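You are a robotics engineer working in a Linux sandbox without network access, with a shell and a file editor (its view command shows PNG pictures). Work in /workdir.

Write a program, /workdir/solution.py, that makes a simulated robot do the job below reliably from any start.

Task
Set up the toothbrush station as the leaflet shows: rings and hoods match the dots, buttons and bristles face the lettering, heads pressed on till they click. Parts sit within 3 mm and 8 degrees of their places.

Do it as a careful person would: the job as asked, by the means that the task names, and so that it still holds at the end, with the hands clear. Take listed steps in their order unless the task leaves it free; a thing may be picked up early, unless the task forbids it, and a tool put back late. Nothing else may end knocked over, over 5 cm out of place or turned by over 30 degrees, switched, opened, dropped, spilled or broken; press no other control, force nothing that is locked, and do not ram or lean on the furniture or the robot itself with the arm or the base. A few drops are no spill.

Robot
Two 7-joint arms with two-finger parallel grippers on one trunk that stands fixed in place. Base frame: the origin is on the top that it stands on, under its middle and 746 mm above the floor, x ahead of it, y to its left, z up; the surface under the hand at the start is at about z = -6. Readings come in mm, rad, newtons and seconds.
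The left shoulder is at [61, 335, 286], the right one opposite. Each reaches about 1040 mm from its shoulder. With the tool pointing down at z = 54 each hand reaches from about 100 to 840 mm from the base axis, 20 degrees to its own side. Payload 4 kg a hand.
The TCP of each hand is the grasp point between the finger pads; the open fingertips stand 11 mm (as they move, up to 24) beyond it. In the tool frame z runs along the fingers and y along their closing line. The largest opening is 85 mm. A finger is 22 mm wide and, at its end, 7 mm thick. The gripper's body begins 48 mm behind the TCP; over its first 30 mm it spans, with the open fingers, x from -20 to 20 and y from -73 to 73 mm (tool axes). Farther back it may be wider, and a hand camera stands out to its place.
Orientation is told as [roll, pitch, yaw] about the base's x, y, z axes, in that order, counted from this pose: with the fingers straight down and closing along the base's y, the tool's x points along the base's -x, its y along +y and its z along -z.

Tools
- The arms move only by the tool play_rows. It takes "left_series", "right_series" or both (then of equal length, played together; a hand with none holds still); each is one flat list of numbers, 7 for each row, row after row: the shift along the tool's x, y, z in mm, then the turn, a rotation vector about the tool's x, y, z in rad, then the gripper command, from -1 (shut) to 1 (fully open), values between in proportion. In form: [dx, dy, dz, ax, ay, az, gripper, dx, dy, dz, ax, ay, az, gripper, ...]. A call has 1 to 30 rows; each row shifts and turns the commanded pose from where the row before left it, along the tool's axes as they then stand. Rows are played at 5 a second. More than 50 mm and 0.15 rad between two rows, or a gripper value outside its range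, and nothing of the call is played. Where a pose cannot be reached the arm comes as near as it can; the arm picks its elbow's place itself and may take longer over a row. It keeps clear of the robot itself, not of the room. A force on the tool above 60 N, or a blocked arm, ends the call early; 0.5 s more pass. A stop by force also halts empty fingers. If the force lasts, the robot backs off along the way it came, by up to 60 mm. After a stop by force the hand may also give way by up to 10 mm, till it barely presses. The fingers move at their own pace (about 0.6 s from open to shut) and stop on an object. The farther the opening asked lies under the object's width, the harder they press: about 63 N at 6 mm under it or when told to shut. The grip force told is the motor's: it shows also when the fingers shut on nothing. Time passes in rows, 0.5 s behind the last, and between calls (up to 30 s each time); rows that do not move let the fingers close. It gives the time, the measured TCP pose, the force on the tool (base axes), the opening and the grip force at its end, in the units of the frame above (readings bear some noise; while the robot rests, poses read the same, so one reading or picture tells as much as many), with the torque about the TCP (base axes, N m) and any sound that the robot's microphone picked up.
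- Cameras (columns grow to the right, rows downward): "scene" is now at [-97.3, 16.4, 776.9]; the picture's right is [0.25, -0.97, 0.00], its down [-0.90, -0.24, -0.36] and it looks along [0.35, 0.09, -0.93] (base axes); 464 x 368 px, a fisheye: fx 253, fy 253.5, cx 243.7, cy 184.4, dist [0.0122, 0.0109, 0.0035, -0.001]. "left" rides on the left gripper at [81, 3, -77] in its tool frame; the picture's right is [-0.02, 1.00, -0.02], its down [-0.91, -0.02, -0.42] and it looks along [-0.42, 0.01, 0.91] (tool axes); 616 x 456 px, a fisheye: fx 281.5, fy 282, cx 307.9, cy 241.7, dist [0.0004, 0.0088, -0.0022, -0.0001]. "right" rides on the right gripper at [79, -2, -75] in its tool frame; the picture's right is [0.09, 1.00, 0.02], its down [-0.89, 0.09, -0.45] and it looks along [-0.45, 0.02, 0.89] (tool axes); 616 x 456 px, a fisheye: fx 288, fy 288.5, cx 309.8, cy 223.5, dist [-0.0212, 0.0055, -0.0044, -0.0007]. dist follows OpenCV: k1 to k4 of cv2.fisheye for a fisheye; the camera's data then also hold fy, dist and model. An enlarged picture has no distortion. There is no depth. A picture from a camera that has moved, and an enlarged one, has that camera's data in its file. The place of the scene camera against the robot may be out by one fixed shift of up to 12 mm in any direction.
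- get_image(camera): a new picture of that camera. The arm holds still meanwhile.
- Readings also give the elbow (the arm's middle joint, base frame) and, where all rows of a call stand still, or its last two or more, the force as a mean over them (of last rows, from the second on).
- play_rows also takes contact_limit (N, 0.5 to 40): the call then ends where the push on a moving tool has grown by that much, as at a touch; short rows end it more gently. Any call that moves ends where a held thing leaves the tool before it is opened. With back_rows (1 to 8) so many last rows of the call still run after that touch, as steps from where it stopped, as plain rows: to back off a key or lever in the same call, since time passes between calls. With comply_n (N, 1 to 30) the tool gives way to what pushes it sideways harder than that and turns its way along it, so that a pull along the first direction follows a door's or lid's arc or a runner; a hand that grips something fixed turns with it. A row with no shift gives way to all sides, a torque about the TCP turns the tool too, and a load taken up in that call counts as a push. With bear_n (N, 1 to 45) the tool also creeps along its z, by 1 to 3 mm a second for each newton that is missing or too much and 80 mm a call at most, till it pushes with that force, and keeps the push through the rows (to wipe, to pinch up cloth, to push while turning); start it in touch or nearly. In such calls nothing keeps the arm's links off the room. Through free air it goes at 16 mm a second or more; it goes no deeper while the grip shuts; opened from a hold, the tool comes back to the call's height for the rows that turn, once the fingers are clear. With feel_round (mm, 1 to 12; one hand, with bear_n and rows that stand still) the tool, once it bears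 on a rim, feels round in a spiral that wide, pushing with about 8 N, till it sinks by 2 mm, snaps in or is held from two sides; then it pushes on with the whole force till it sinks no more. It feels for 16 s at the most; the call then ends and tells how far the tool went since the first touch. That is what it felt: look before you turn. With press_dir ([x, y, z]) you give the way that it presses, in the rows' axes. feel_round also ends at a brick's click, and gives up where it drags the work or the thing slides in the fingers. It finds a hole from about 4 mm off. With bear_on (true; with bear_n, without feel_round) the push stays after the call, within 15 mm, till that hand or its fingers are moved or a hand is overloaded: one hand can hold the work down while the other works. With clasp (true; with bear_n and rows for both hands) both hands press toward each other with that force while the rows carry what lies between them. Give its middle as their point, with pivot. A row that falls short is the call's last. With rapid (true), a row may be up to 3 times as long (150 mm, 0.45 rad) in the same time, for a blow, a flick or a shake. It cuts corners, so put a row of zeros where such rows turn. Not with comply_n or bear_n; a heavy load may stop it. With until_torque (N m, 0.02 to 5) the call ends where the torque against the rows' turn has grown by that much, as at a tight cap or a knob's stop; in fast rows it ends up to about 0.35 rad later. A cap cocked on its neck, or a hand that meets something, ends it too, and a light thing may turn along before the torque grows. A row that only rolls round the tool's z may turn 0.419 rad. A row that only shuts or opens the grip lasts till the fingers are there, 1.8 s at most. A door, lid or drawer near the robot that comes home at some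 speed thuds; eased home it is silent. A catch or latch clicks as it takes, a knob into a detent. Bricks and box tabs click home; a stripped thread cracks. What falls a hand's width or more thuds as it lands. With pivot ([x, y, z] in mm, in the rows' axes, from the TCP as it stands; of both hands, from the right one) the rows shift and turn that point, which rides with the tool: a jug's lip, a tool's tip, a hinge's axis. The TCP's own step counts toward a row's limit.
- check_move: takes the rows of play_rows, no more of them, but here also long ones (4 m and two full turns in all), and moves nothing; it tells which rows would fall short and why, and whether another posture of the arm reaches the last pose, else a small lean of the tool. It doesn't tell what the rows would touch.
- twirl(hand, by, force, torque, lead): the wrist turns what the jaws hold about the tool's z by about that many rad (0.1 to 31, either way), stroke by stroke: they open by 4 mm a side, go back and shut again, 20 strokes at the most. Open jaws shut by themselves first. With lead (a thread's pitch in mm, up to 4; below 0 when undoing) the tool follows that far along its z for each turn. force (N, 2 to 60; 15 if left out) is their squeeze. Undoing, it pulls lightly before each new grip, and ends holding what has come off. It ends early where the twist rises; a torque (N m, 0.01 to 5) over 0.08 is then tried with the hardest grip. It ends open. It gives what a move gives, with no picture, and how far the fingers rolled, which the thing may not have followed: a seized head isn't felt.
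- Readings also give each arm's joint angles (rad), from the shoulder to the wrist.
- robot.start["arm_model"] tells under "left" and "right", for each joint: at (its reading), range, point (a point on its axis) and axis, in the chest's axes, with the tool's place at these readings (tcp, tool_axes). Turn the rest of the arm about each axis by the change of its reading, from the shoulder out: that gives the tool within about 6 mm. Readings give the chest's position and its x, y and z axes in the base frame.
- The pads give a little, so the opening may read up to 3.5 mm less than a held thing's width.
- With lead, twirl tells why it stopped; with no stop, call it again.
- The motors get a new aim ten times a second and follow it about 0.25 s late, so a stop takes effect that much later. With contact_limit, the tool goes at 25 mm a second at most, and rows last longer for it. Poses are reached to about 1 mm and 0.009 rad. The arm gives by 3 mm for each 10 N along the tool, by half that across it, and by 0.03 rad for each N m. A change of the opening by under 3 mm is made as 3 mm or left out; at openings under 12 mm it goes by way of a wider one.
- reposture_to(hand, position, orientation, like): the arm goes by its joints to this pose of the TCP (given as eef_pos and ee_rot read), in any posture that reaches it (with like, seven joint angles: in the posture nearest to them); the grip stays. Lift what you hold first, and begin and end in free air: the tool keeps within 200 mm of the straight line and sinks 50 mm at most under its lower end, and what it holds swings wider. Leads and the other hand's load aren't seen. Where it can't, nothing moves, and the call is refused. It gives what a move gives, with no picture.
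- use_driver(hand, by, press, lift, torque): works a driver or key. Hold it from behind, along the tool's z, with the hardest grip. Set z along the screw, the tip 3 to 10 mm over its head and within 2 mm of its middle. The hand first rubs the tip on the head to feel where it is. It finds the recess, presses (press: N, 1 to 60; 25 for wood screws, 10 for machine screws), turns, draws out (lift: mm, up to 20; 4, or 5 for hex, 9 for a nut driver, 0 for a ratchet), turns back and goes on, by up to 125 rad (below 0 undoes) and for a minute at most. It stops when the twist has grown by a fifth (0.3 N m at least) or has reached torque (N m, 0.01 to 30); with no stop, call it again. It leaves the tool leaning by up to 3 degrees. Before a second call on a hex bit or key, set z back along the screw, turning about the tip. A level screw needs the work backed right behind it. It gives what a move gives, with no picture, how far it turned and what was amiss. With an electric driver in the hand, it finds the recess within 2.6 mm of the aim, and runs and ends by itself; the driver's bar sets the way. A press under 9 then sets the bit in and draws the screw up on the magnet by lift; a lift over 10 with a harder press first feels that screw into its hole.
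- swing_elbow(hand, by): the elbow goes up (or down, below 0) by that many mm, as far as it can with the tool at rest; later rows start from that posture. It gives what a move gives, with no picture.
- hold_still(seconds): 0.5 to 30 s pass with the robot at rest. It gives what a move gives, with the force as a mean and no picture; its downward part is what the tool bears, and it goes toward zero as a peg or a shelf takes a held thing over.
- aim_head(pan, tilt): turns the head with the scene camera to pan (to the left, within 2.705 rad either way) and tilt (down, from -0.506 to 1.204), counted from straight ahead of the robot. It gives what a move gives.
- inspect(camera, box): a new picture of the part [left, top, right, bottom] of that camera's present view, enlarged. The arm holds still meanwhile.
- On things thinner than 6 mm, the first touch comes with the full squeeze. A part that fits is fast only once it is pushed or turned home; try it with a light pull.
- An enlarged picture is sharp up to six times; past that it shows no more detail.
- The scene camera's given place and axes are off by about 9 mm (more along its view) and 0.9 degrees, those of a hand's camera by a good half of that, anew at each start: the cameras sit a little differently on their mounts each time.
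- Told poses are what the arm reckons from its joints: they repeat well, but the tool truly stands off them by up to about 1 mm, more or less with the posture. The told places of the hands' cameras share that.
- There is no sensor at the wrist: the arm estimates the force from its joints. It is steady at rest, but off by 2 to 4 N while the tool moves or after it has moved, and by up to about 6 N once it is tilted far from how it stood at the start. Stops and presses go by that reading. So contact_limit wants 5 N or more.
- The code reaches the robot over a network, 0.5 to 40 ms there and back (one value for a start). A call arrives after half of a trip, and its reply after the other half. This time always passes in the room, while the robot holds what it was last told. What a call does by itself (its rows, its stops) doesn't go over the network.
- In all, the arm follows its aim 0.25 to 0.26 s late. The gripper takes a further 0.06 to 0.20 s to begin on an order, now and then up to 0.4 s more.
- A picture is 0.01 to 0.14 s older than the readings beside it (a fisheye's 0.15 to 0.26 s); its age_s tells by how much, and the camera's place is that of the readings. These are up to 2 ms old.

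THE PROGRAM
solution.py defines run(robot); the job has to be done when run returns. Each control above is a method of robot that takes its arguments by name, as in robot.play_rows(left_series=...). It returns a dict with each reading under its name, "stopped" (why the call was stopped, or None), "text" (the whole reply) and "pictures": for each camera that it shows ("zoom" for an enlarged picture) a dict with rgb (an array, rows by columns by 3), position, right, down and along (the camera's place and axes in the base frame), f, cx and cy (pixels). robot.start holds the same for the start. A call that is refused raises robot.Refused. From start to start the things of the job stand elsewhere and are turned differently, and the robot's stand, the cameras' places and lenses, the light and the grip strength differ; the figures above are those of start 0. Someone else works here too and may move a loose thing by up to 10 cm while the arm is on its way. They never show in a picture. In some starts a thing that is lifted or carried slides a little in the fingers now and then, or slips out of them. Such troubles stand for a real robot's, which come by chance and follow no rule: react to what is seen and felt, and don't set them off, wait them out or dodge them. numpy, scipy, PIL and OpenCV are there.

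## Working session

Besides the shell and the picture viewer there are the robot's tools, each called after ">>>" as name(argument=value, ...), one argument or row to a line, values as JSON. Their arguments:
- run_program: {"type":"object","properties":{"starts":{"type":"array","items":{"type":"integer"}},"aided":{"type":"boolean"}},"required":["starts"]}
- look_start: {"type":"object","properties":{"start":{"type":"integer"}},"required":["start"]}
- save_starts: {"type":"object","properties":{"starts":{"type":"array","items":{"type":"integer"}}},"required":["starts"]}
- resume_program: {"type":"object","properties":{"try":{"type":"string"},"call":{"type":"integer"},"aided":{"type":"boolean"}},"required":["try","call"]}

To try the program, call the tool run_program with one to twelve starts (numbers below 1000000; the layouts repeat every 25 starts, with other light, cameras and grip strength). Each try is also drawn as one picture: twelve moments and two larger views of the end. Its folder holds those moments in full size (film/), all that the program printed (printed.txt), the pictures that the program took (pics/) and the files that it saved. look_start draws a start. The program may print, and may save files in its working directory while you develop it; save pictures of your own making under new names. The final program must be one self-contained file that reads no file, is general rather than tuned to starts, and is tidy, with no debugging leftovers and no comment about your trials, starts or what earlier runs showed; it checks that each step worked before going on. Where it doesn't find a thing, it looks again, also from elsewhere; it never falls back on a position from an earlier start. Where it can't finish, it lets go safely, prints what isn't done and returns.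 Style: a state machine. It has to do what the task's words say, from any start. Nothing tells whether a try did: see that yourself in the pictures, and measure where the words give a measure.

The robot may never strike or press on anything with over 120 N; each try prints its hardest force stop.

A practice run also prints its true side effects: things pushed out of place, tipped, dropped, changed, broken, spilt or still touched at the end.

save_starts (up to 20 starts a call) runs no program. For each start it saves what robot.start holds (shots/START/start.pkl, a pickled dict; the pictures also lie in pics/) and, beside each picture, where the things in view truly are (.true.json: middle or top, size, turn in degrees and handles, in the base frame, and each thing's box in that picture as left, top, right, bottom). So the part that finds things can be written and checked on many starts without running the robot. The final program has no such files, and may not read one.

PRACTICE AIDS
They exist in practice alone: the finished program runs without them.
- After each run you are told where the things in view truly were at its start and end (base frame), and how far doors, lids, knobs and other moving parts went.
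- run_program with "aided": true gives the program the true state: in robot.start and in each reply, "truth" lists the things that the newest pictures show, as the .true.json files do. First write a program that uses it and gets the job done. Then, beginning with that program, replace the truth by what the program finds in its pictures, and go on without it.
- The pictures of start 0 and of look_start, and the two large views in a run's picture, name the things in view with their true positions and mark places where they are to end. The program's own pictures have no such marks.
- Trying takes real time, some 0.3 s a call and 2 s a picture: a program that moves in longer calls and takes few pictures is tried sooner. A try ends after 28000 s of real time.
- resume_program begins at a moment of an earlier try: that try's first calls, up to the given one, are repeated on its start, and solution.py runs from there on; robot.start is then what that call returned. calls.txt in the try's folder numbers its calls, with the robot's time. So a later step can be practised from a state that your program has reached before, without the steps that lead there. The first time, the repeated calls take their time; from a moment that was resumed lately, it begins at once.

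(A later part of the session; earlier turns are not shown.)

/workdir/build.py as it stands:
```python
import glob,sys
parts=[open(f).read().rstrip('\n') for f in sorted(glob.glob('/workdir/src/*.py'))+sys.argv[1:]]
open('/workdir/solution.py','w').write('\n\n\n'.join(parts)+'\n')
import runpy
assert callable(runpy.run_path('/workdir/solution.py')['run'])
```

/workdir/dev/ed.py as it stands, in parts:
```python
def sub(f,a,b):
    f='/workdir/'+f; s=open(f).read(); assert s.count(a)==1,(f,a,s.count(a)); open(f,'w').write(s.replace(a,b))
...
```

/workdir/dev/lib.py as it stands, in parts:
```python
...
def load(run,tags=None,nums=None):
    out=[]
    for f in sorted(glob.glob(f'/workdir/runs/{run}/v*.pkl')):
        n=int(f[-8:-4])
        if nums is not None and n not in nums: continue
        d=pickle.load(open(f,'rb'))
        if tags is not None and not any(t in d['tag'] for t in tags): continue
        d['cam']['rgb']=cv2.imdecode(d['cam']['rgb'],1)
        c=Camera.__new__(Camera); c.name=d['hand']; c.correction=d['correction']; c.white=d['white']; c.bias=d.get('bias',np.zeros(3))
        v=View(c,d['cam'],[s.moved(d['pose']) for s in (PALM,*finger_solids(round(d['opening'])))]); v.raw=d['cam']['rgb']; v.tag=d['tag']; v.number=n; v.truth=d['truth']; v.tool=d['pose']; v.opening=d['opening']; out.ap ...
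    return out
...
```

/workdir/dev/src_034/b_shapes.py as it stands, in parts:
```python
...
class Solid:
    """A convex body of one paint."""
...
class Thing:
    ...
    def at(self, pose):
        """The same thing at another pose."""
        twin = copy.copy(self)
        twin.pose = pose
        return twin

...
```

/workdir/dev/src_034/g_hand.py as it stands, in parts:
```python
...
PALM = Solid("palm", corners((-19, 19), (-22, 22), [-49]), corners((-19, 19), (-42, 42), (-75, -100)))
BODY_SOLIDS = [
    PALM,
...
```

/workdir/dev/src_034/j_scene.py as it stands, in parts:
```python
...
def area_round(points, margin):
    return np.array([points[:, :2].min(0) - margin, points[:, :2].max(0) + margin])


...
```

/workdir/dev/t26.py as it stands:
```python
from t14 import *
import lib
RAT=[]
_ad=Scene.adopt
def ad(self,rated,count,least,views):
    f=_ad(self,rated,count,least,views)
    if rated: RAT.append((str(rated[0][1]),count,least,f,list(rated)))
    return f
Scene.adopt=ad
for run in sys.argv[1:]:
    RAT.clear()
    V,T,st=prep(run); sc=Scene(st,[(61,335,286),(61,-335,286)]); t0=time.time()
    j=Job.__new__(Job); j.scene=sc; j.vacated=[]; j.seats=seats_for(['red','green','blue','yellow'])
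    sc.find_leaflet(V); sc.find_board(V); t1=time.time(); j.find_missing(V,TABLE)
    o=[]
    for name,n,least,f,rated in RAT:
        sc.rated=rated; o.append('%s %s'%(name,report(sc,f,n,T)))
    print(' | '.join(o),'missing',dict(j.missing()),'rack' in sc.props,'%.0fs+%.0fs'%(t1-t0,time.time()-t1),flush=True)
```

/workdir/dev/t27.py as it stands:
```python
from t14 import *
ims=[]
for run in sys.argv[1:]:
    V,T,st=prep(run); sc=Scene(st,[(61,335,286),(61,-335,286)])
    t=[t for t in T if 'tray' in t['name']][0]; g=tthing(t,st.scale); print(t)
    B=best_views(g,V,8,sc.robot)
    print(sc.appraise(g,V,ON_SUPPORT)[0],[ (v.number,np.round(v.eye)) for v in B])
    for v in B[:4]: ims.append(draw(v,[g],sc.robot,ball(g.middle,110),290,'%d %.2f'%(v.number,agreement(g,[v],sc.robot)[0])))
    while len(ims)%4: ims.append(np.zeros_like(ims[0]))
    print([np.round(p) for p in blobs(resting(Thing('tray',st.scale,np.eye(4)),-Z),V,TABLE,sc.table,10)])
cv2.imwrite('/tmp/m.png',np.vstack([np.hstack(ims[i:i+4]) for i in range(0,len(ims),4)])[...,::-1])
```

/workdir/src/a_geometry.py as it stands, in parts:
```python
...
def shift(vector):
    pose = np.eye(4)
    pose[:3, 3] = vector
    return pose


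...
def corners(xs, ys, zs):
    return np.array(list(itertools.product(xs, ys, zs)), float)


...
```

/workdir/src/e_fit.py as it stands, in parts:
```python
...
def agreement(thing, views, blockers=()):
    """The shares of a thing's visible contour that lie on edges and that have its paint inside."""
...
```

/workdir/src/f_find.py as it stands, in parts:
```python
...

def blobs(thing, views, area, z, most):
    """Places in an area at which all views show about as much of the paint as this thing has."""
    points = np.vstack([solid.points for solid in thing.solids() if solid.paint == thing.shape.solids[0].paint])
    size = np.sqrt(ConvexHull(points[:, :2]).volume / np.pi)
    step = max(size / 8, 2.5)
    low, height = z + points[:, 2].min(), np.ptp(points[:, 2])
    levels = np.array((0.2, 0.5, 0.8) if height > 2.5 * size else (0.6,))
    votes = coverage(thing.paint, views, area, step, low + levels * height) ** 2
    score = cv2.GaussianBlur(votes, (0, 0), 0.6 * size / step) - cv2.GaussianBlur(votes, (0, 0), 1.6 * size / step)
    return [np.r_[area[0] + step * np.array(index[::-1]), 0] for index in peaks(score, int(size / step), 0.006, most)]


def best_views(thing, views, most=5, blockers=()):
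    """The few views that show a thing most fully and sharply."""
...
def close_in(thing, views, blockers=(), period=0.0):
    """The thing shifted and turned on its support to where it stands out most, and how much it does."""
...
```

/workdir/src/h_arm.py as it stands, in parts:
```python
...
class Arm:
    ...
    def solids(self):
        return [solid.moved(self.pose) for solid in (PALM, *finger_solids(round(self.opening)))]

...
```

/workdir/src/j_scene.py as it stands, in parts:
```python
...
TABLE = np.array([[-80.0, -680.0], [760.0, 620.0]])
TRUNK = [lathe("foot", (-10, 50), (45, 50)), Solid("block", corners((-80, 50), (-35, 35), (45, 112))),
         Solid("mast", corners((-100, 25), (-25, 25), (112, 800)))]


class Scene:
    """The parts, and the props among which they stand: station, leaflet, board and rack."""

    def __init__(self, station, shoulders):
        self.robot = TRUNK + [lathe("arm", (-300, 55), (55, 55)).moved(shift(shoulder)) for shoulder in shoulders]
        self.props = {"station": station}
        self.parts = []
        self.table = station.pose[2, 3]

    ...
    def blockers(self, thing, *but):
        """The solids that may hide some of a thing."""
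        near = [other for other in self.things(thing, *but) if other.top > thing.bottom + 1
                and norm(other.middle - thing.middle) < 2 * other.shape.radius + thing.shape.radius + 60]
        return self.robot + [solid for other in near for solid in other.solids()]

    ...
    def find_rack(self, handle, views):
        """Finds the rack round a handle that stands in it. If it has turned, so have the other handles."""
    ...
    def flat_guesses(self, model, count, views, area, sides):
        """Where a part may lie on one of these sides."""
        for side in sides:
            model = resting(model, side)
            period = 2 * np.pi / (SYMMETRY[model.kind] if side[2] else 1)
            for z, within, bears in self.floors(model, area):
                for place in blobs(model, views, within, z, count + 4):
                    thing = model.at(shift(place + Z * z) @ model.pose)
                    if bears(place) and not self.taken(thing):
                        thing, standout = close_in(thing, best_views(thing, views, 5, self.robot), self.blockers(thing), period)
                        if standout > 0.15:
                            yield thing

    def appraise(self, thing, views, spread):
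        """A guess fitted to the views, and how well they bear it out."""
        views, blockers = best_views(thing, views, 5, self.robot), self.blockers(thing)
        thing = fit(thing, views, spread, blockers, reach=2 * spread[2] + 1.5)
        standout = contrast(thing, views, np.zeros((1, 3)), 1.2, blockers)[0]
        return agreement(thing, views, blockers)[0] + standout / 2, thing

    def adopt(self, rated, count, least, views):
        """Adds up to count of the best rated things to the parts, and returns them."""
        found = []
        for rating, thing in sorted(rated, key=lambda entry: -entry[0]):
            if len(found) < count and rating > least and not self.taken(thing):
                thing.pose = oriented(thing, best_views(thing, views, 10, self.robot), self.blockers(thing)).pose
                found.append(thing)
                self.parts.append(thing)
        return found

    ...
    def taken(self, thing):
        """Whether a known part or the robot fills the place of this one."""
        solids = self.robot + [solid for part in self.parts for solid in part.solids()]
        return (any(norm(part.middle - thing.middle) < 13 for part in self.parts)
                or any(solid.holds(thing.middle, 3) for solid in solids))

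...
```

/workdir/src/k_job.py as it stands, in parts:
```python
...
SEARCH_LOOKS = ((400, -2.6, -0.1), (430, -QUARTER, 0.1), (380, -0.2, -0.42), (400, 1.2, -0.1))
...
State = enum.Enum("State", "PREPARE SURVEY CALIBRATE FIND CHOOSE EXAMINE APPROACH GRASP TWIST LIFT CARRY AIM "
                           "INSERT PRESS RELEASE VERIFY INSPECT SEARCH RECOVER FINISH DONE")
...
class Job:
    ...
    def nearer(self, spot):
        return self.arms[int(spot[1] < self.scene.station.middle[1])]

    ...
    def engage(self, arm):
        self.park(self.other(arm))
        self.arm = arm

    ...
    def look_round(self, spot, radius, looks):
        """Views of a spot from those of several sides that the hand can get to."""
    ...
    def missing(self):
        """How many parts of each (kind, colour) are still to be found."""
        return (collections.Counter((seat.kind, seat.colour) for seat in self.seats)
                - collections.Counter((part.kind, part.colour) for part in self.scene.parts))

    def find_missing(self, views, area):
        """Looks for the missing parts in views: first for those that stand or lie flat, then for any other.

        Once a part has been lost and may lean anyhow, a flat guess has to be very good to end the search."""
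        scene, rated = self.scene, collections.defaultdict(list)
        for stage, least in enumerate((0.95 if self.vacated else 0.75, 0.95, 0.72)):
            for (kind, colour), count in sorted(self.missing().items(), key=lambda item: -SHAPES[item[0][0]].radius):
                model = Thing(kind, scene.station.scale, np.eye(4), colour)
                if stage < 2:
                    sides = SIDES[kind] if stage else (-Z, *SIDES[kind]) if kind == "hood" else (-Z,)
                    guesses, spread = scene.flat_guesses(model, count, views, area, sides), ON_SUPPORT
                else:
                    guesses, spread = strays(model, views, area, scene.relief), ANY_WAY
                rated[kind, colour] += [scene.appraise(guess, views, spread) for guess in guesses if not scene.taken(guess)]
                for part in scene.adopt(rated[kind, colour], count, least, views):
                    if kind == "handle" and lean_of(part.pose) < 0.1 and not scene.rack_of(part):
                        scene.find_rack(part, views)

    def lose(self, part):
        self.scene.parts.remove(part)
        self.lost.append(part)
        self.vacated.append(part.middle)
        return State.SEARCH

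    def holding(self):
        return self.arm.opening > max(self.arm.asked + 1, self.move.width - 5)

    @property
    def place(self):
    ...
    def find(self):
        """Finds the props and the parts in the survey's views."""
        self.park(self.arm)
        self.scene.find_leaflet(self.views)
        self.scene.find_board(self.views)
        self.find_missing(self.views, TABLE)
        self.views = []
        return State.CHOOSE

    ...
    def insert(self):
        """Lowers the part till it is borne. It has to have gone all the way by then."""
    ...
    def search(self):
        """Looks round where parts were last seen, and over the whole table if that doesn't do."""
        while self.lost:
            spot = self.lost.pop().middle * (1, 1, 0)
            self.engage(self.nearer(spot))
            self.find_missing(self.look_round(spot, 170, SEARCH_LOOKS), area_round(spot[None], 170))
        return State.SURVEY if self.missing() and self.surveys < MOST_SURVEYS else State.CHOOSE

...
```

View /tmp/m.png

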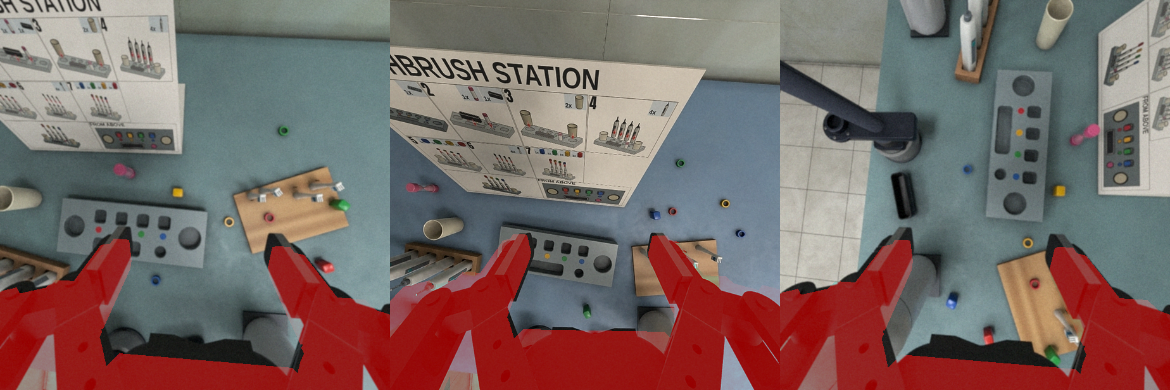

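```bash
cd /workdir && python - <<'E'
import sys; sys.path.insert(0,'dev')
from ed import *
sub('src/g_hand.py','''BODY_SOLIDS = [''','''PALM_SCREEN = Solid("palm", corners((-33, 33), (-40, 40), (-47, -90)))
BODY_SOLIDS = [''')
sub('src/h_arm.py','(PALM, *finger','(PALM_SCREEN, *finger')
sub('dev/lib.py','(PALM,*finger','(PALM_SCREEN,*finger')
sub('src/j_scene.py','''                for place in blobs(model, views, within, z, count + 4):
                    thing = model.at(shift(place + Z * z) @ model.pose)
                    if bears(place) and not self.taken(thing):
                        thing, standout = close_in(thing, best_views(thing, views, 5, self.robot), self.blockers(thing), period)
                        if standout > 0.15:
                            yield thing
''','''                things = (model.at(shift(place + Z * z) @ model.pose) for place in blobs(model, views, within, z) if bears(place))
                for thing in itertools.islice(itertools.filterfalse(self.taken, things), count + 6):
                    thing, standout = close_in(thing, best_views(thing, views, 5, self.robot), self.blockers(thing), period)
                    if standout > 0.15:
                        yield thing
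''')
sub('src/f_find.py','def blobs(thing, views, area, z, most):','def blobs(thing, views, area, z):')
sub('src/f_find.py','0.006, most)]','0.006, 30)]')
E
grep -n "blobs(" src/*.py; cd dev; sed -i 's/sc.table,10)/sc.table)[:10]/' t27.py; python t27.py 034_start25 034_start28 034_start32 | cut -c1-250; (python t26.py 034_start25 034_start26 034_start27 034_start28 034_start29 > /tmp/a.txt 2>&1 &) ; python t26.py 031_start30 034_start31 034_start32 030_start33 034_start34 > /tmp/b.txt; sleep 10; cat /tmp/a.txt /tmp/b.txt | sed -E 's/[0-9.]+\/-?[0-9]+°//g; s/  +/ /g'
```

```text
src/f_find.py:33:def blobs(thing, views, area, z):
src/j_scene.py:129:                things = (model.at(shift(place + Z * z) @ model.pose) for place in blobs(model, views, within, z) if bears(place))
034_start25 55 46 0.14 [294.2   -9.55  -5.46] 1.030 [-6.0] ('red', 'yellow', 'green', 'blue')
{'name': 'floss tray', 'centre': [20.0, -139.0, 12.0], 'size': [113.0, 33.0, 35.0], 'yaw': 104.0, 'tilt': 0, 'foot_top_z': [-6.0, 29.0]}
0.6600731000884743 [(32, array([189.,  63., 437.])), (62, array([ 195., -137.,  444.])), (60, array([ 195., -137.,  444.])), (31, array([189.,  63., 437.])), (61, array([ 195., -137.,  444.]))]
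[array([  25., -161.,    0.]), array([-10.,  30.,   0.]), array([ 96., 382.,   0.]), array([326.,  62.,   0.]), array([217., 401.,   0.]), array([107., 272.,   0.]), array([318., -91.,   0.]), array([ 275., -157.,    0.]), array([498.,  -1.,   0.]), 
034_start28 52 51 0.14 [270.83 -58.56  -2.53] 0.929 [-2.0] ('red', 'yellow', 'green', 'blue')
{'name': 'floss tray', 'centre': [11.0, -199.0, 14.0], 'size': [102.0, 30.0, 32.0], 'yaw': -109.0, 'tilt': 0, 'foot_top_z': [-2.0, 29.0]}
0.8475115875481476 [(30, array([167.,  91., 440.])), (31, array([167.,  91., 440.])), (58, array([181., -88., 445.])), (57, array([181., -88., 445.]))]
[array([-17.,  27.,   0.]), array([103., 376.,   0.]), array([   4., -223.,    0.]), array([ 244., -191.,    0.]), array([304.,   3.,   0.]), array([297., -43.,   0.]), array([ 110., -293.,    0.]), array([ 427., -113.,    0.]), array([290., -89.,   
034_start32 52 48 0.22 [244.4  -48.02  -8.48] 0.977 [-7.0] ('red', 'yellow', 'green', 'blue')
{'name': 'floss tray', 'centre': [55.0, -156.0, 9.0], 'size': [107.0, 31.0, 33.0], 'yaw': 32.0, 'tilt': 0, 'foot_top_z': [-7.0, 26.0]}
0.8297681726350131 [(56, array([141., -75., 452.])), (28, array([166., 113., 440.])), (57, array([141., -75., 452.])), (93, array([286.,  44., 334.])), (27, array([166., 113., 441.])), (55, array([141., -75., 452.]))]
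[array([ 653., -680.,    0.]), array([  50., -158.,    0.]), array([-6., 23.,  0.]), array([ 756., -647.,    0.]), array([105., 371.,   0.]), array([ 246., -192.,    0.]), array([-24., 582.,   0.]), array([227.,  79.,   0.]), array([135., 619.,   0.]
034_start25 55 46 0.14 [294.2 -9.55 -5.46] 1.030 [-6.0] ('red', 'yellow', 'green', 'blue')
handle 0.98>0.74 MISSING | tray 9.00>0.42 MISSING | beaker 1.2 0.8 1.02>0.00 | head ? ? ? ? 1.15>0.58 | timer 1.0 1.30>0.00 | yellow hood 1.11>0.46 | blue hood 1.30>0.57 | green hood 1.06>0.60 | red hood 1.09>0.60 | yellow ring 0.8 1.02>0.00 | blue ring 1.0 1.33>0.31 | green ring 1.1 1.26>0.31 | red ring 0.9 1.24>0.26 | handle 9.00>1.03 MISSING | tray 9.00>0.60 MISSING | handle 0.74>1.03 MISSING | tray 9.00>0.60 MISSING missing {('tray', None): 1, ('handle', None): 1} True 5s+69s
034_start26 53 49 0.17 [ 276.99 -155.41 -2.4 ] 1.005 [-2.0] ('red', 'yellow', 'green', 'blue')
handle 1.01>0.39 | tray 0.95>0.44 | beaker 1.4 1.4 1.25>0.00 | head 1.00>0.60 | timer 0.6 1.25>0.00 | yellow hood 1.11>0.55 | blue hood 1.17>0.62 | green hood 1.21>0.58 | red hood 1.16>0.56 | yellow ring 1.6 0.97>0.36 | blue ring 1.0 1.33>0.28 | green ring 1.1 1.18>0.28 | red ring 1.3 1.18>0.39 missing {} True 5s+37s
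034_start27 53 52 0.19 [268.01 -85.76 -10.09] 0.970 [-10.0] ('red', 'yellow', 'green', 'blue')
handle 0.89>0.40 | tray 1.02>0.31 | beaker 0.4 0.6 1.29>0.00 | head ? ? ? ? 0.78>0.63 | timer 0.2 1.23>0.00 | yellow hood 0.87>0.60 | blue hood 1.13>0.60 | green hood 1.02>0.75 | red hood 1.10>0.46 | yellow ring 0.8 1.11>0.23 | blue ring 0.4 1.41>0.24 | green ring 0.5 1.23>0.27 | red ring 1.1 1.13>0.34 missing {} True 6s+40s
034_start28 52 51 0.14 [270.83 -58.56 -2.53] 0.929 [-2.0] ('red', 'yellow', 'green', 'blue')
handle 0.90>0.56 | tray 0.85>0.36 | beaker 2.2 1.4 0.97>0.29 | head ? ? ? ? 1.23>0.56 | timer 2.0 1.27>0.00 | yellow hood 1.09>0.52 | blue hood 1.07>0.53 | green hood 1.26>0.65 | red hood 1.15>0.51 | yellow ring 1.3 0.96>0.23 | blue ring 0.7 1.14>0.25 | green ring 1.3 1.20>0.31 | red ring 1.4 1.26>0.37 missing {} True 5s+38s
031_start30 55 48 0.16 [285.79 20.74 -5.72] 0.946 [-5.0] ('red', 'yellow', 'green', 'blue')
handle 0.98>0.39 | tray 0.95>0.45 | beaker 0.9 0.9 1.21>0.00 | head ? ? ? ? 1.09>0.42 | timer 0.7 1.31>0.00 | yellow hood 1.03>0.50 | blue hood L1.6 1.28>0.46 | green hood 1.35>0.63 | red hood 1.12>0.55 | yellow ring 1.3 1.07>0.00 | blue ring 1.2 0.92>0.32 | green ring 0.9 1.23>0.25 | red ring 1.2 1.30>0.35 missing {} True 5s+38s
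034_start31 54 47 0.21 [278.61 -68.07 -1.33] 0.949 [0.0] ('red', 'yellow', 'green', 'blue')
handle 0.84>0.33 | tray 1.10>0.00 | beaker 1.5 2.2 1.02>0.52 | head 1.23>0.66 | timer 1.6 1.19>0.00 | yellow hood 0.89>0.53 | blue hood 1.25>0.64 | green hood 1.18>0.69 | red hood 1.24>0.62 | yellow ring 1.5 1.22>0.27 | blue ring 2.0 1.22>0.37 | green ring 1.8 1.23>0.37 | red ring 1.5 1.10>0.38 missing {} True 5s+34s
034_start32 52 48 0.22 [244.4 -48.02 -8.48] 0.977 [-7.0] ('red', 'yellow', 'green', 'blue')
handle 0.91>0.42 | tray 0.82>0.57 | beaker 2.4 2.0 1.11>0.37 | head ? ? ? ? 1.08>0.62 | timer 1.9 1.19>0.00 | yellow hood 0.79>0.53 | blue hood 1.22>0.69 | green hood 1.25>0.62 | red hood 1.11>0.77 | yellow ring 2.3 1.15>0.36 | blue ring 1.7 1.10>0.35 | green ring 2.0 1.08>0.37 | red ring 1.8 1.17>0.37 missing {} True 7s+35s
030_start33 54 49 0.23 [311.15 -16.48 -4.77] 0.937 [-5.0] ('red', 'yellow', 'green', 'blue')
handle 0.84>0.26 | tray 0.93>0.37 | beaker 0.4 1.2 1.20>0.00 | head ? ? ? ? 0.98>0.51 | timer 0.9 1.17>0.00 | yellow hood 0.92>0.57 | blue hood 1.17>0.69 | green hood 1.17>0.52 | red hood 1.17>0.51 | yellow ring 0.7 1.25>0.30 | blue ring 1.8 1.28>0.33 | green ring 1.1 1.10>0.33 | red ring 1.6 1.29>0.37 missing {} True 6s+36s
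034_start34 56 50 0.19 [305.56 3.98 -9.03] 1.007 [-9.0] ('red', 'yellow', 'green', 'blue')
handle 0.89>0.37 | tray 0.98>0.44 | beaker 1.2 0.3 1.19>0.00 | head ? ? ? ? 1.02>0.62 | timer 0.8 1.27>0.00 | yellow hood 1.20>0.58 | blue hood 1.25>0.53 | green hood 1.26>0.59 | red hood 1.11>0.58 | yellow ring 0.6 1.29>0.32 | blue ring 0.3 1.38>0.33 | green ring 1.0 1.26>0.25 | red ring 0.4 1.30>0.33 missing {} True 6s+39s
```

```bash
cd /workdir && cat src/e_fit.py; sed -n 60,165p src/b_shapes.py
```

```text
# ---------------------------------------------------------------- fitting a shape to pictures

GRAZING = 0.12
DRIFT = 0.003  # by how much of their range views from different postures disagree
SCATTER = np.vstack([np.zeros(7), np.random.default_rng(0).normal(size=(39, 7))])
# How far off a thing may be: three shifts and three turns.
ON_SUPPORT = (2, 2, 0.3, 0, 0, 0.2)
NEARBY = (2, 2, 0.3, 0.004, 0.004, 0.15)
IN_HAND = (1.5, 1, 0.5, 0.02, 0.03, 0.03)
IN_SEAT = (1.5, 1.5, 1.5, 0.02, 0.02, 0.1)
ANY_WAY = (2, 2, 2, 0.08, 0.08, 0.1)
STATION_PLAY = (1.5, 1.5, 0.3, 0, 0, 0.002)
HOST_PLAY = (1.5, 1.5, 0.3, 0.005, 0.005, 0.01)

Contour = collections.namedtuple("Contour", "points normals painted")


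def trace(curve, view):
    """Evenly spaced points round the convex outline of some points, with its outward normals in the picture."""
    pixels = view.project(curve)
    order = cv2.convexHull(pixels.astype(np.float32), returnPoints=False)[:, 0]
    sides = np.roll(pixels[order], -1, 0) - pixels[order]
    ends = np.cumsum(norm(sides))
    count = int(np.clip(2.5 * np.sqrt(ends[-1]), 8, 140))
    way = (np.arange(count) + 0.5) / count * ends[-1]
    side = np.searchsorted(ends, way)
    share = ((ends[side] - way) / np.maximum(norm(sides[side]), 1e-9))[:, None]
    points = curve[order][side] * share + np.roll(curve[order], -1, 0)[side] * (1 - share)
    return points, unit(sides[side])[:, ::-1] * (1, -1)


def contour(thing, view, blockers=()):
    """The edges of a thing that a view should show; painted tells those that border its main paint."""
    solids = thing.solids()
    curves = [solid.points for solid in solids]
    for curve, facing in thing.shape.marks:
        curve = apply(thing.pose, curve)
        if unit(view.eye - curve.mean(0)) @ thing.pose[:3, :3] @ facing > GRAZING:
            curves.append(curve)
    traces = [trace(curve, view) for curve in curves]
    points, normals = (np.vstack(column) for column in zip(*traces))
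    owner = np.repeat(np.arange(len(traces)), [len(found) for found, _ in traces])
    painted = np.isin(owner, [index for index, solid in enumerate(solids) if solid.paint == solids[0].paint])
    pixels = view.project(points)
    seen = view.contains(pixels, 6)
    for index, solid in enumerate(solids if len(solids) > 1 else ()):
        covered = solid.hides(points, view.eye, -0.2)
        if solid.paint == solids[0].paint:
            covered |= painted & solid.hides(points, 2 * points - view.eye, 0.1)
        seen &= ~covered | (owner == index)
    low, high = pixels.min(0), pixels.max(0)
    for solid in (*view.screens, *blockers):
        spread = view.project(solid.points)
        if (spread.min(0) < high).all() and (spread.max(0) > low).all():
            seen[seen] = ~solid.hides(points[seen], view.eye, 0.6)
    return Contour(points[seen], normals[seen], painted[seen])


def edges_near(view, edge, reach):
    """The clearest steps of colour across a contour: their offsets in mm and their strengths from 0 to 1."""
    zoom = view.pixels_per_mm(edge.points)
    span = int(max(reach * zoom.mean(), 3)) + 3
    steps = np.arange(-span, span + 1)
    lines = view.project(edge.points)[:, None] + edge.normals[:, None] * steps[:, None]
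    along = edge.normals[:, None, ::-1] * (1.5, -1.5)
    tone = tone_of(np.mean([sample(view.rgb, lines + side * along) for side in (-1, 0, 1)], 0) + 6)
    change = norm((tone[:, 4:] + tone[:, 3:-1] - tone[:, 1:-3] - tone[:, :-4]) * (1.0, 1.0, 0.5))
    change *= view.contains(lines[:, 2:-2], 4)
    before, here, after = change[:, :-2], change[:, 1:-1], change[:, 2:]
    height = np.where((here > before) & (here >= after), here, 0)
    offsets = steps[3:-3] + 0.5 * (after - before) / np.maximum(2 * here - before - after, 1e-6)
    rows, best = np.arange(len(height))[:, None], np.argsort(-height, 1)[:, :4]
    height = height[rows, best]
    strength = ramp(height, 0.04, 0.14) * np.sqrt(height / np.maximum(height[:, :1], 1e-6))
    return np.where(height > 0, offsets[rows, best], 0) / zoom[:, None], strength


def blur_of(view, edge):
    """How closely, in mm, a contour can be expected to meet the edges in a view."""
    zoom = view.pixels_per_mm(edge.points)
    return np.hypot(0.8 / zoom, 0.2 + view.focal / zoom / 1000)


def looks_round(thing, views):
    """Whether the views can't tell how a thing is turned about its own axis."""
    if thing.kind == "handle":
        return all(unit(thing.middle - view.eye) @ thing.pose[:3, 1] < 1.5 * GRAZING for view in views)
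    return SYMMETRY[thing.kind] > 2


def descend(errors, slopes, offsets, strength, blur, slack):
    """Moves each of many guessed errors to where it meets most edges. Returns the likeliest outcome."""
    for share in (1.0, 1.0, 0.8, 0.6, 0.5, 0.4, 0.3):
        gaps = offsets - (errors @ slopes.T)[..., None]
        weights = strength * np.exp(-0.5 * gaps ** 2 / ((share * slack) ** 2 + blur[:, None] ** 2))
        support = weights.sum(-1) + 0.15
        likelihood = 0.25 * np.log(support).sum(-1) - 0.5 * (errors ** 2).sum(-1)
        weights *= (0.25 / support / blur ** 2)[..., None]
        normal = (slopes.T * weights.sum(-1)[:, None]) @ slopes + np.eye(slopes.shape[1])
        errors = np.linalg.solve(normal, ((weights * offsets).sum(-1) @ slopes)[..., None])[..., 0]
    return errors[likelihood.argmax()]


def fit(thing, views, spread, blockers=(), frame=None, reach=5.0):
    """The thing moved onto the edges in views.

    spread tells how far it may be off: three shifts and three turns, along the axes of frame."""
    frame = shift(thing.point((0, 0, thing.shape.middle[2]))) if frame is None else frame
    drifts = [DRIFT * norm(view.eye - thing.middle) * (len(views) > 1) for view in views]
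    spread = np.array([*spread, 0.03 * (thing.kind == "leaflet"), *np.repeat(drifts, 2)])
    if looks_round(thing, views) and abs(thing.pose[:3, 2] @ frame[:3, 2]) > 0.9:
        spread[5] = 0
    error = np.zeros(len(spread))

    def moved():
        step = error * spread
        return thing.at(frame @ shift(step[:3]) @ turn(step[3:6]) @ inverse(frame) @ thing.pose).grown(step[6])

    for width, guesses in ((reach, 1.3 * SCATTER), (reach / 2, 0.6 * SCATTER[:12]), (1.5, SCATTER[:1])):
        columns, found = [], moved()
        for index, view in enumerate(views):
            own = slice(7 + 2 * index, 9 + 2 * index)
            edge = contour(found, view, blockers)
            if len(edge.points) < 6:
                continue
            edge.points[:] += view.pose[:3, :2] @ (error * spread)[own]
            pixels = view.project(edge.points)
            across = (edge.normals @ view.matrix[:2, :3]
                      - (edge.normals * pixels).sum(1)[:, None] * view.matrix[2, :3]) / view.focal
            lever = np.cross(edge.points - frame[:3, 3], across)
            swell = ((edge.points - thing.pose[:3, 3]) * across).sum(1)
            slopes = np.zeros((len(across), len(spread)))
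            slopes[:, :7] = np.column_stack([across @ frame[:3, :3], lever @ frame[:3, :3], swell])
            slopes[:, own] = edge.normals
            slopes *= spread
            offsets, strength = edges_near(view, edge, width)
            columns.append((slopes, offsets + (slopes @ error)[:, None], strength, blur_of(view, edge)))
        if not columns:
            break
        guesses = error + np.pad(guesses, ((0, 0), (0, 2 * len(views))))
        error = descend(guesses, *(np.concatenate(column) for column in zip(*columns)), width / 4)
    return moved()


def agreement(thing, views, blockers=()):
    """The shares of a thing's visible contour that lie on edges and that have its paint inside."""
    hits, paints = [], []
    for view in views:
        edge = contour(thing, view, blockers)
        if len(edge.points) < 6:
            continue
        offsets, strength = edges_near(view, edge, 1.5)
        blur = blur_of(view, edge)
        hits += list((np.minimum(1.5 * strength, 1) * np.exp(-0.25 * (offsets / blur[:, None]) ** 2)).max(1))
        depth = (blur + 0.7) * view.pixels_per_mm(edge.points)
        if thing.paint in (*HUES, *GREYS):
            inside = view.project(edge.points) - edge.normals * depth[:, None]
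            paints += list(view.share(thing.paint, inside)[edge.painted])
    return sum(hits) / (len(hits) + 3), sum(paints) / (len(paints) + 3)


def best_fit(guesses, views, spread, blockers=(), frame=None):
    """Fits each guess. Returns the one that the views bear out best with least change, the first if in doubt."""
    found = [fit(guess, views, spread, blockers, frame) for guess in guesses]
    scores = np.array([agreement(thing, views, blockers) for thing in found]) @ (1, 0.3)
    scores -= [0.02 * norm(thing.middle - guess.middle) for thing, guess in zip(found, guesses)]
    scores[0] += 0.04
    return found[scores.argmax()]
    return Solid(paint, *(outline(z, radius) for z, radius in profile))


def loft(paint, *sections):
    """A solid through (z, half x, half y, corner radius) sections."""
    return Solid(paint, *(outline(*section, steps=4) for section in sections))


def squircle(z, half_x, half_y):
    """Points round a level section of a handle."""
    circle = outline(0, 1, steps=9)
    return circle / np.linalg.norm(circle, 3, axis=1)[:, None] * (half_x, half_y, 0) + Z * z


def on_front(y, z, *size):
    """A mark on a face that looks toward -y."""
    return outline(y, *size, at=(0, z))[:, [0, 2, 1]], -Y


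STATION_TOP = 34.0
WELL_FLOOR = 12.0
COLUMNS = (-75.0, -25.0, 25.0, 75.0)
SOCKET_Y = 28.0
DOTS = np.array([(x, -2.0, STATION_TOP + 0.4) for x in COLUMNS])
DOT_RADIUS = 7.5
WELLS = ([("timer", (72, -37), (14.1,)), ("tray", (-30, -37), (57, 18, 10))]
         + [("beaker", (x, 0), (26.5,)) for x in (135, -135)]
         + [("handle", (x, SOCKET_Y), (15.1, 16.6, 9.1)) for x in COLUMNS[::-1]])
SYMMETRY = {"timer": 24, "beaker": 24, "ring": 24, "tray": 2, "hood": 2, "rack": 2, "board": 2,
            "handle": 1, "head": 1, "station": 1, "leaflet": 1}
RACK_SOCKETS = np.array([(x, 0.0, 6.0) for x in (-84, -28, 28, 84)])

SHAPES = {
    "timer": Shape([lathe("pink", (0, 11), (1, 12), (13, 12), (13.7, 11.3)),
                    lathe("pink", (58.3, 11.3), (59, 12), (71, 12), (72, 11)),
                    lathe("pink", (13.7, 8), (24, 8), (36, 1)), lathe("pink", (36, 1), (48, 8), (58.3, 8))],
                   [(outline(72, 11), Z)]),
    "tray": Shape([loft("black", (34, 53, 13.8, 6.4), (34.1, 53, 13.8, 6.4)),
                   loft("steel", (0, 53, 14.5, 7), (34, 55, 15.8, 8.3))]),
    "beaker": Shape([lathe("cream", (0, 21.7), (2, 23.2), (78, 27.1))], [(outline(78, 25.1), Z)]),
    "handle": Shape([Solid("white", squircle(0, 11.5, 13), squircle(2, 13.2, 14.6), squircle(104, 13.2, 14.6),
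                           squircle(128, 10.4, 11.6)),
                     lathe("collar", (128, 7), (136, 7), (137, 6)),
                     lathe("steel", (137, 2), (160, 2), (161, 1))],
                    [on_front(-14.6, 64.5, 6, 32.3, 0.2), on_front(-15.4, 86.6, 4.7)]),
    "ring": Shape([lathe("own", (0, 10), (0.8, 10.7), (8.8, 10.7))], [(outline(8.8, 7.4), Z), (outline(0, 8), -Z)]),
    "head": Shape([lathe("white", (0, 8.4), (4, 8.4), (14, 6.5)),
                   lathe("white", (14, 6.5), (31, 5.4), (52, 3), (56, 2.8)),
                   loft("white", (55, 4.8, 2.2, 1.3), (56, 5.7, 3.1, 2.3), (76.3, 5.7, 3.1, 2.3), (77.3, 4.8, 2.2, 1.3)),
                   Solid("white", corners((-4.8, 4.8), (-12.4, -2.6), (57, 75.7)))]),
    "hood": Shape([loft("own", (0, 9.3, 10.9, 3.6), (27.2, 9.2, 10.8, 3.7), (29, 7.4, 9.1, 2))],
                  [(outline(0, 7, 8.8, 1.5), -Z)]),
    "station": Shape([loft("grey", (0, 170, 62, 3), (STATION_TOP, 170, 62, 3))],
                     [(outline(z, DOT_RADIUS, at=(x, y)), Z) for x, y, z in DOTS]
                     + [(outline(STATION_TOP, *size, at=at), Z) for _, at, size in WELLS]),
    "rack": Shape([loft("wood", (0, 112, 30, 1), (24.5, 112, 30, 1))],
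                  [(outline(24.5, 15.7, 17.2, 5, at=at), Z) for at in RACK_SOCKETS]),
    "board": Shape([loft("wood", (0, 110, 75, 1), (10, 110, 75, 1))]),
    "leaflet": Shape([Solid("white", corners((-210, 210), (0, 4), [4]), corners((-210, 210), (149, 153), [261])),
                      Solid("white", corners((-210, 210), (0, 186), (0, 4)))]),
}


class Thing:
    """A part or a piece of the surroundings, where it is believed to be."""

    def __init__(self, kind, scale, pose, colour=None):
        self.kind = kind
        self.scale = scale
        self.pose = pose
        self.colour = colour
        self.shape = SHAPES[kind].scaled(scale)
        self.paint = colour or self.shape.solids[0].paint

    def __str__(self):
        return f"{self.colour} {self.kind}" if self.colour else self.kind

    def at(self, pose):
        """The same thing at another pose."""
        twin = copy.copy(self)
        twin.pose = pose
        return twin

    def grown(self, share):
        return Thing(self.kind, self.scale * (1 + share), self.pose, self.colour) if share else self

    @property
    def middle(self):
        return apply(self.pose, self.shape.middle)

    @property
    def bottom(self):
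        return self.points()[:, 2].min()

    @property
    def top(self):
        return self.points()[:, 2].max()

    def point(self, nominal):
        return apply(self.pose, np.asarray(nominal, float) * self.scale)

    def points(self):
        return apply(self.pose, self.shape.points)

    def solids(self):
        return [solid.moved(self.pose) for solid in self.shape.solids]
```

```bash
cd /workdir && python - <<'E'
import sys; sys.path.insert(0,'dev')
from ed import *
sub('src/k_job.py','''        Once a part has been lost and may lean anyhow, a flat guess has to be very good to end the search."""''','''        Once a part has been lost and may lean anyhow, a flat guess has to be very good to end the search.
        Returns the best guess for each part that is still missing."""''')
sub('src/k_job.py','''                        scene.find_rack(part, views)

''','''                        scene.find_rack(part, views)
        doubtful = [[entry for entry in rated[key] if not scene.taken(entry.thing)] for key in self.missing()]
        return [max(entries, key=lambda entry: entry.rating).thing for entries in doubtful if entries]

    def look_near(self, thing):
        """Looks for the missing parts from close by, round the place of a thing."""
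        spot = thing.middle * (1, 1, 0)
        if self.missing():
            self.engage(self.nearer(spot))
            self.find_missing(self.look_round(spot, 170, SEARCH_LOOKS), area_round(spot[None], 170))

''')
sub('src/k_job.py','''        self.find_missing(self.views, TABLE)
        self.views = []
        return State.CHOOSE''','''        views, self.views = self.views, []
        for guess in self.find_missing(views, TABLE):
            self.look_near(guess)
        return State.CHOOSE''')
sub('src/k_job.py','''            spot = self.lost.pop().middle * (1, 1, 0)
            self.engage(self.nearer(spot))
            self.find_missing(self.look_round(spot, 170, SEARCH_LOOKS), area_round(spot[None], 170))
''','''            self.look_near(self.lost.pop())
''')
sub('src/j_scene.py','''class Scene:''','''Rated = collections.namedtuple("Rated", "rating thing")


class Scene:''')
sub('src/j_scene.py','''(112, 800)))]

''','''(112, 800)))]
''')
sub('src/j_scene.py','return agreement(thing, views, blockers)[0] + standout / 2, thing','return Rated(agreement(thing, views, blockers)[0] + standout / 2, thing)')
sub('src/j_scene.py','key=lambda entry: -entry[0]','key=lambda entry: -entry.rating')
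E
cat dev/t19.py; cat dev/b12.py
```

```text
from lib import *
def ps(P): return '(%.0f %.0f %.0f %.0f° lean %.0f)'%(*P[:3,3],np.degrees(yaw_of(P)),np.degrees(lean_of(P)))
def dry(j,most=30,show=True):
    out=[]
    for k in range(most):
        for s in j.seats: s.inspected=True
        j.examined=set(j.scene.parts); j.surveys=99
        t=time.time(); r=j.choose(); m=j.move
        if r.name!='APPROACH': break
        tw=j.scene.rack_of(m.part.at(m.goal)) is not None
        out.append('%s%s:%s%.0f/%.1f,%.1f[%.0fs]'%('' if j.seat else 'TW-' if tw else 'DET-',m.part.kind,m.arm.name[0],m.cost-5,np.pi-lean_of(m.pick),np.pi-lean_of(m.goal@m.grasp),time.time()-t)+('' if j.seat or tw else ps(m.goal)))
        m.part.pose=m.goal
        if j.seat: j.seat.part=m.part
    left=[str(s) for s in j.seats if not s.part]
    if show: print(' '.join(out).replace('[0s]',''),'LEFT',left)
    return out,left
def first(run): return job(run,min(int(f.split('job')[-1][:4]) for f in glob.glob(f'/workdir/runs/{run}/job*')))
if __name__=='__main__':
    for a in sys.argv[1:]:
        run,_,n=a.partition(':'); print(a); j=job(run,int(n)) if n else first(run); j.shifts.clear()
        for s in j.seats: s.tries=0
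        for a in j.arms: a.failed=[]
        dry(j)
from lib import *
import re,warnings; warnings.simplefilter('ignore')
def cases(pat):
  for f in sorted(glob.glob(f'/workdir/runs/{pat}/job*_SEARCH.pkl')):
    run=f.split('/')[3]; n=int(f.split('job')[-1][:4]); j=_U(open(f,'rb')).load()
    V=load(run,['SEARCH'],range(n,n+24))[:4]
    if V and j.lost: yield run,n,j,V
from lib import _U
def verdict(t,V):
    c=[x for v in V for x in v.truth if x['name'].endswith(str(t))]
    return '%.0f'%min(norm(t.middle-x['centre']) for x in c) if c else '?'
if __name__=='__main__':
  I=[]
  for run,n,j,V in cases(sys.argv[1]):
    if sys.argv[2:] and str(n) not in sys.argv[2:]: continue
    p=j.lost[-1]; S=j.scene; area=area_round(p.middle[None]*(1,1,0),170); m=Thing(p.kind,p.scale,np.eye(4),p.colour); t0=time.time()
    A=sorted([S.appraise(g,V,ON_SUPPORT) for g in S.flat_guesses(m,1,V,area,(-Z,*SIDES[p.kind]))],key=lambda e:-e[0]); t1=time.time()
    B=sorted([S.appraise(g,V,ANY_WAY) for g in strays(m,V,area,S.relief) if not S.taken(g)],key=lambda e:-e[0])
    s=''
    for R in A,B:
        R=[r for r in R if not S.taken(r[1])]
        far=[r for r in R if norm(r[1].middle-R[0][1].middle)>p.shape.radius]
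        s+=' | '+('%.2f d%s L%.0f'%(R[0][0],verdict(R[0][1],V),np.degrees(lean_of(R[0][1].pose))) if R else '-')+(' (%.2f)'%far[0][0] if far else '')
    print(run[-2:],n,p,s,'%.0f+%.0fs'%(t1-t0,time.time()-t1),flush=True)
```

```bash
cd /workdir && sed -i 's/j.shifts.clear()/j.shifts.clear(); j.pressing=()/' dev/t19.py && python build.py dev/hook.py && rm -f log.txt && cd dev && python t19.py 034_start27 | cut -c1-600
```

```text
034_start27
timer:r5/0.2,0.2[1s] tray:r4/0.0,0.0[1s] beaker:l4/0.0,0.0[1s] beaker:l3/0.0,0.0 TW-handle:l3/0.0,0.0[2s] TW-handle:l2/0.0,0.0 handle:l4/0.0,0.0[1s] handle:l4/0.0,0.0[1s] handle:l5/0.0,0.0[1s] handle:l4/0.0,0.0 ring:r5/0.0,0.0[1s] ring:r15/0.2,0.2 ring:r6/0.0,0.0[1s] ring:r6/0.0,0.0[1s] head:r4/0.2,0.2 head:r5/0.2,0.2 head:r5/0.2,0.2 head:r6/0.2,0.2 hood:r3/0.0,0.0 hood:r6/0.2,0.2 hood:r7/0.5,0.5 hood:r9/0.2,0.2 LEFT []
```

>>> run_program(
  starts=[25,27,28,30],
  aided=true,
)

```text
start 25: the program ran to its end; ended at 2222 s after 1337 calls; force stops 0; side effects: none; picture: runs/035_start25/film.png
truly, at the start (base frame, mm): toothbrush handle middle [209.0, 358.0, 83.0], turned -160.0 degrees; red ring middle [340.0, -335.0, 9.0], turned -38.0 degrees; red hood middle [236.0, -459.0, 9.0], turned 20.0 degrees; toothbrush handle middle [197.0, 301.0, 83.0], turned -134.0 degrees; yellow ring middle [325.0, -243.0, -1.0], turned -124.0 degrees; yellow hood middle [392.0, -116.0, 9.0], turned -3.0 degrees; toothbrush handle middle [185.0, 245.0, 83.0], turned 80.0 degrees; green ring middle [553.0, -370.0, -1.0], turned 92.0 degrees; green hood middle [377.0, -485.0, 19.0], turned 141.0 degrees; toothbrush handle middle [173.0, 189.0, 83.0], turned 46.0 degrees; blue ring middle [174.0, -69.0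, -1.0], turned -101.0 degrees; blue hood middle [148.0, -384.0, 9.0], turned 66.0 degrees; rinsing beaker middle [390.0, 494.0, 35.0], turned 147.0 degrees; rinsing beaker middle [364.0, 268.0, 35.0], turned -56.0 degrees; floss tray middle [20.0, -139.0, 12.0], turned 104.0 degrees; sand timer middle [437.0, 9.0, 31.0], turned -126.0 degrees
truly, at the end (base frame, mm): toothbrush handle middle [327.0, 66.0, 90.0], turned -93.0 degrees; red ring middle [327.0, 67.0, 143.0], turned -42.0 degrees; red hood middle [323.0, 67.0, 216.0], turned 87.0 degrees; toothbrush handle middle [325.0, 15.0, 90.0], turned -93.0 degrees; yellow ring middle [325.0, 15.0, 143.0], turned -170.0 degrees; yellow hood middle [320.0, 16.0, 217.0], turned 86.0 degrees; toothbrush handle middle [321.0, -36.0, 90.0], turned -94.0 degrees; green ring middle [321.0, -36.0, 143.0], turned 149.0 degrees; green hood middle [317.0, -35.0, 216.0], turned -93.0 degrees; toothbrush handle middle [319.0, -89.0, 90.0], turned -93.0 degrees; blue ring middle [319.0, -89.0, 143.0], turned -104.0 degrees; blue hood middle [315.0, -88.0, 216.0], turned -93.0 degrees; rinsing beaker middle [303.0, 129.0, 47.0], turned 85.0 degrees; rinsing beaker middle [287.0, -148.0, 47.0], turned -104.0 degrees; floss tray middle [259.0, 23.0, 24.0], turned 87.0 degrees; sand timer middle [253.0, -82.0, 44.0], turned -114.0 degrees
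The toothbrush station is set up.

start 27: the program ran to its end; ended at 1116 s after 729 calls; force stops 0; side effects: none; picture: runs/035_start27/film.png
truly, at the start (base frame, mm): toothbrush handle middle [305.0, 289.0, 74.0], turned 81.0 degrees; red ring middle [331.0, -489.0, -6.0], turned -156.0 degrees; red hood middle [203.0, -540.0, 4.0], turned 17.0 degrees; toothbrush handle middle [294.0, 236.0, 74.0], turned 137.0 degrees; yellow ring middle [411.0, -443.0, -6.0], turned 136.0 degrees; yellow hood middle [74.0, -473.0, 4.0], turned -148.0 degrees; toothbrush handle middle [282.0, 183.0, 74.0], turned -90.0 degrees; green ring middle [194.0, -445.0, 4.0], turned 46.0 degrees; green hood middle [188.0, -486.0, 14.0], turned 91.0 degrees; toothbrush handle middle [271.0, 130.0, 74.0], turned -153.0 degrees; blue ring middle [361.0, -181.0, -6.0], turned -76.0 degrees; blue hood middle [355.0, -272.0, 4.0], turned -108.0 degrees; rinsing beaker middle [431.0, 212.0, 28.0], turned 45.0 degrees; rinsing beaker middle [402.0, 94.0, 28.0], turned 86.0 degrees; floss tray middle [334.0, -403.0, 7.0], turned -109.0 degrees; sand timer middle [115.0, 122.0, 25.0], turned 36.0 degrees
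truly, at the end (base frame, mm): toothbrush handle middle [300.0, -68.0, 80.0], turned -102.0 degrees; red ring middle [309.0, -20.0, 130.0], turned -79.0 degrees; red hood middle [306.0, -20.0, 199.0], turned 79.0 degrees; toothbrush handle middle [310.0, -20.0, 80.0], turned -101.0 degrees; yellow ring middle [300.0, -68.0, 130.0], turned -161.0 degrees; yellow hood middle [295.0, -67.0, 200.0], turned 78.0 degrees; toothbrush handle middle [289.0, -114.0, 80.0], turned -101.0 degrees; green ring middle [289.0, -114.0, 130.0], turned 120.0 degrees; green hood middle [286.0, -112.0, 199.0], turned -102.0 degrees; toothbrush handle middle [280.0, -162.0, 80.0], turned -102.0 degrees; blue ring middle [280.0, -162.0, 130.0], turned 18.0 degrees; blue hood middle [277.0, -160.0, 199.0], turned -101.0 degrees; rinsing beaker middle [293.0, 42.0, 40.0], turned 1.0 degrees; rinsing beaker middle [242.0, -214.0, 40.0], turned 44.0 degrees; floss tray middle [240.0, -50.0, 18.0], turned -102.0 degrees; sand timer middle [219.0, -147.0, 37.0], turned 99.0 degrees
The toothbrush station is set up.

start 28: the program ran to its end; ended at 1235 s after 794 calls; force stops 0; side effects: none; picture: runs/035_start28/film.png
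truly, at the start (base frame, mm): toothbrush handle middle [270.0, 347.0, 78.0], turned 2.0 degrees; red ring middle [385.0, -374.0, 2.0], turned -33.0 degrees; red hood middle [125.0, -417.0, 11.0], turned -162.0 degrees; toothbrush handle middle [261.0, 296.0, 78.0], turned -14.0 degrees; yellow ring middle [405.0, -512.0, 2.0], turned -131.0 degrees; yellow hood middle [241.0, -332.0, 21.0], turned -86.0 degrees; toothbrush handle middle [252.0, 244.0, 78.0], turned -177.0 degrees; green ring middle [515.0, -394.0, 2.0], turned 11.0 degrees; green hood middle [108.0, -139.0, 11.0], turned 119.0 degrees; toothbrush handle middle [242.0, 193.0, 78.0], turned -19.0 degrees; blue ring middle [323.0, -556.0, 2.0], turned 160.0 degrees; blue hood middle [377.0, -324.0, 11.0], turned -83.0 degrees; rinsing beaker middle [103.0, 224.0, 34.0], turned 131.0 degrees; rinsing beaker middle [351.0, 235.0, 34.0], turned -23.0 degrees; floss tray middle [11.0, -199.0, 14.0], turned -109.0 degrees; sand timer middle [456.0, 294.0, 31.0], turned -102.0 degrees
truly, at the end (base frame, mm): toothbrush handle middle [306.0, 7.0, 84.0], turned -99.0 degrees; red ring middle [306.0, 7.0, 132.0], turned 47.0 degrees; red hood middle [302.0, 7.0, 198.0], turned 81.0 degrees; toothbrush handle middle [299.0, -39.0, 84.0], turned -100.0 degrees; yellow ring middle [299.0, -40.0, 132.0], turned -53.0 degrees; yellow hood middle [296.0, -38.0, 198.0], turned -99.0 degrees; toothbrush handle middle [293.0, -85.0, 84.0], turned -99.0 degrees; green ring middle [293.0, -85.0, 132.0], turned 76.0 degrees; green hood middle [289.0, -85.0, 198.0], turned 81.0 degrees; toothbrush handle middle [284.0, -130.0, 84.0], turned -99.0 degrees; blue ring middle [284.0, -130.0, 132.0], turned -106.0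 degrees; blue hood middle [281.0, -129.0, 198.0], turned 81.0 degrees; rinsing beaker middle [291.0, 66.0, 45.0], turned -131.0 degrees; rinsing beaker middle [250.0, -182.0, 45.0], turned -49.0 degrees; floss tray middle [241.0, -24.0, 34.0], turned -99.0 degrees; sand timer middle [226.0, -118.0, 42.0], turned -172.0 degrees
Not in place: tray

start 30: the program ran to its end; ended at 1266 s after 814 calls; force stops 0; side effects: none; picture: runs/035_start30/film.png
truly, at the start (base frame, mm): toothbrush handle middle [261.0, 445.0, 76.0], turned 113.0 degrees; red ring middle [430.0, -172.0, -1.0], turned 175.0 degrees; red hood middle [301.0, -441.0, 18.0], turned -30.0 degrees; toothbrush handle middle [268.0, 393.0, 76.0], turned 128.0 degrees; yellow ring middle [303.0, -228.0, 8.0], turned -179.0 degrees; yellow hood middle [212.0, -359.0, 8.0], turned -1.0 degrees; toothbrush handle middle [275.0, 340.0, 76.0], turned 82.0 degrees; green ring middle [191.0, -268.0, -1.0], turned -49.0 degrees; green hood middle [205.0, -457.0, 8.0], turned 105.0 degrees; toothbrush handle middle [282.0, 288.0, 76.0], turned -170.0 degrees; blue ring middle [377.0, -227.0, 8.0], turned -78.0 degrees; blue hood middle [223.0, -244.0, 4.0], turned 153.0 degrees; rinsing beaker middle [433.0, 489.0, 31.0], turned 42.0 degrees; rinsing beaker middle [338.0, 422.0, 31.0], turned -20.0 degrees; floss tray middle [505.0, -220.0, 11.0], turned -101.0 degrees; sand timer middle [179.0, -16.0, 29.0], turned 127.0 degrees
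truly, at the end (base frame, mm): toothbrush handle middle [308.0, 93.0, 82.0], turned -86.0 degrees; red ring middle [307.0, 93.0, 131.0], turned -150.0 degrees; red hood middle [304.0, 93.0, 199.0], turned 93.0 degrees; toothbrush handle middle [313.0, -2.0, 82.0], turned -86.0 degrees; yellow ring middle [310.0, 45.0, 131.0], turned -144.0 degrees; yellow hood middle [306.0, 46.0, 198.0], turned 93.0 degrees; toothbrush handle middle [310.0, 45.0, 82.0], turned -86.0 degrees; green ring middle [313.0, -2.0, 131.0], turned -169.0 degrees; green hood middle [309.0, -1.0, 198.0], turned -87.0 degrees; toothbrush handle middle [316.0, -49.0, 82.0], turned -85.0 degrees; blue ring middle [315.0, -49.0, 131.0], turned -148.0 degrees; blue hood middle [312.0, -50.0, 198.0], turned 93.0 degrees; rinsing beaker middle [277.0, 148.0, 43.0], turned -29.0 degrees; rinsing beaker middle [293.0, -106.0, 43.0], turned -91.0 degrees; floss tray middle [249.0, 48.0, 22.0], turned -87.0 degrees; sand timer middle [255.0, -50.0, 40.0], turned 101.0 degrees
The toothbrush station is set up.
```

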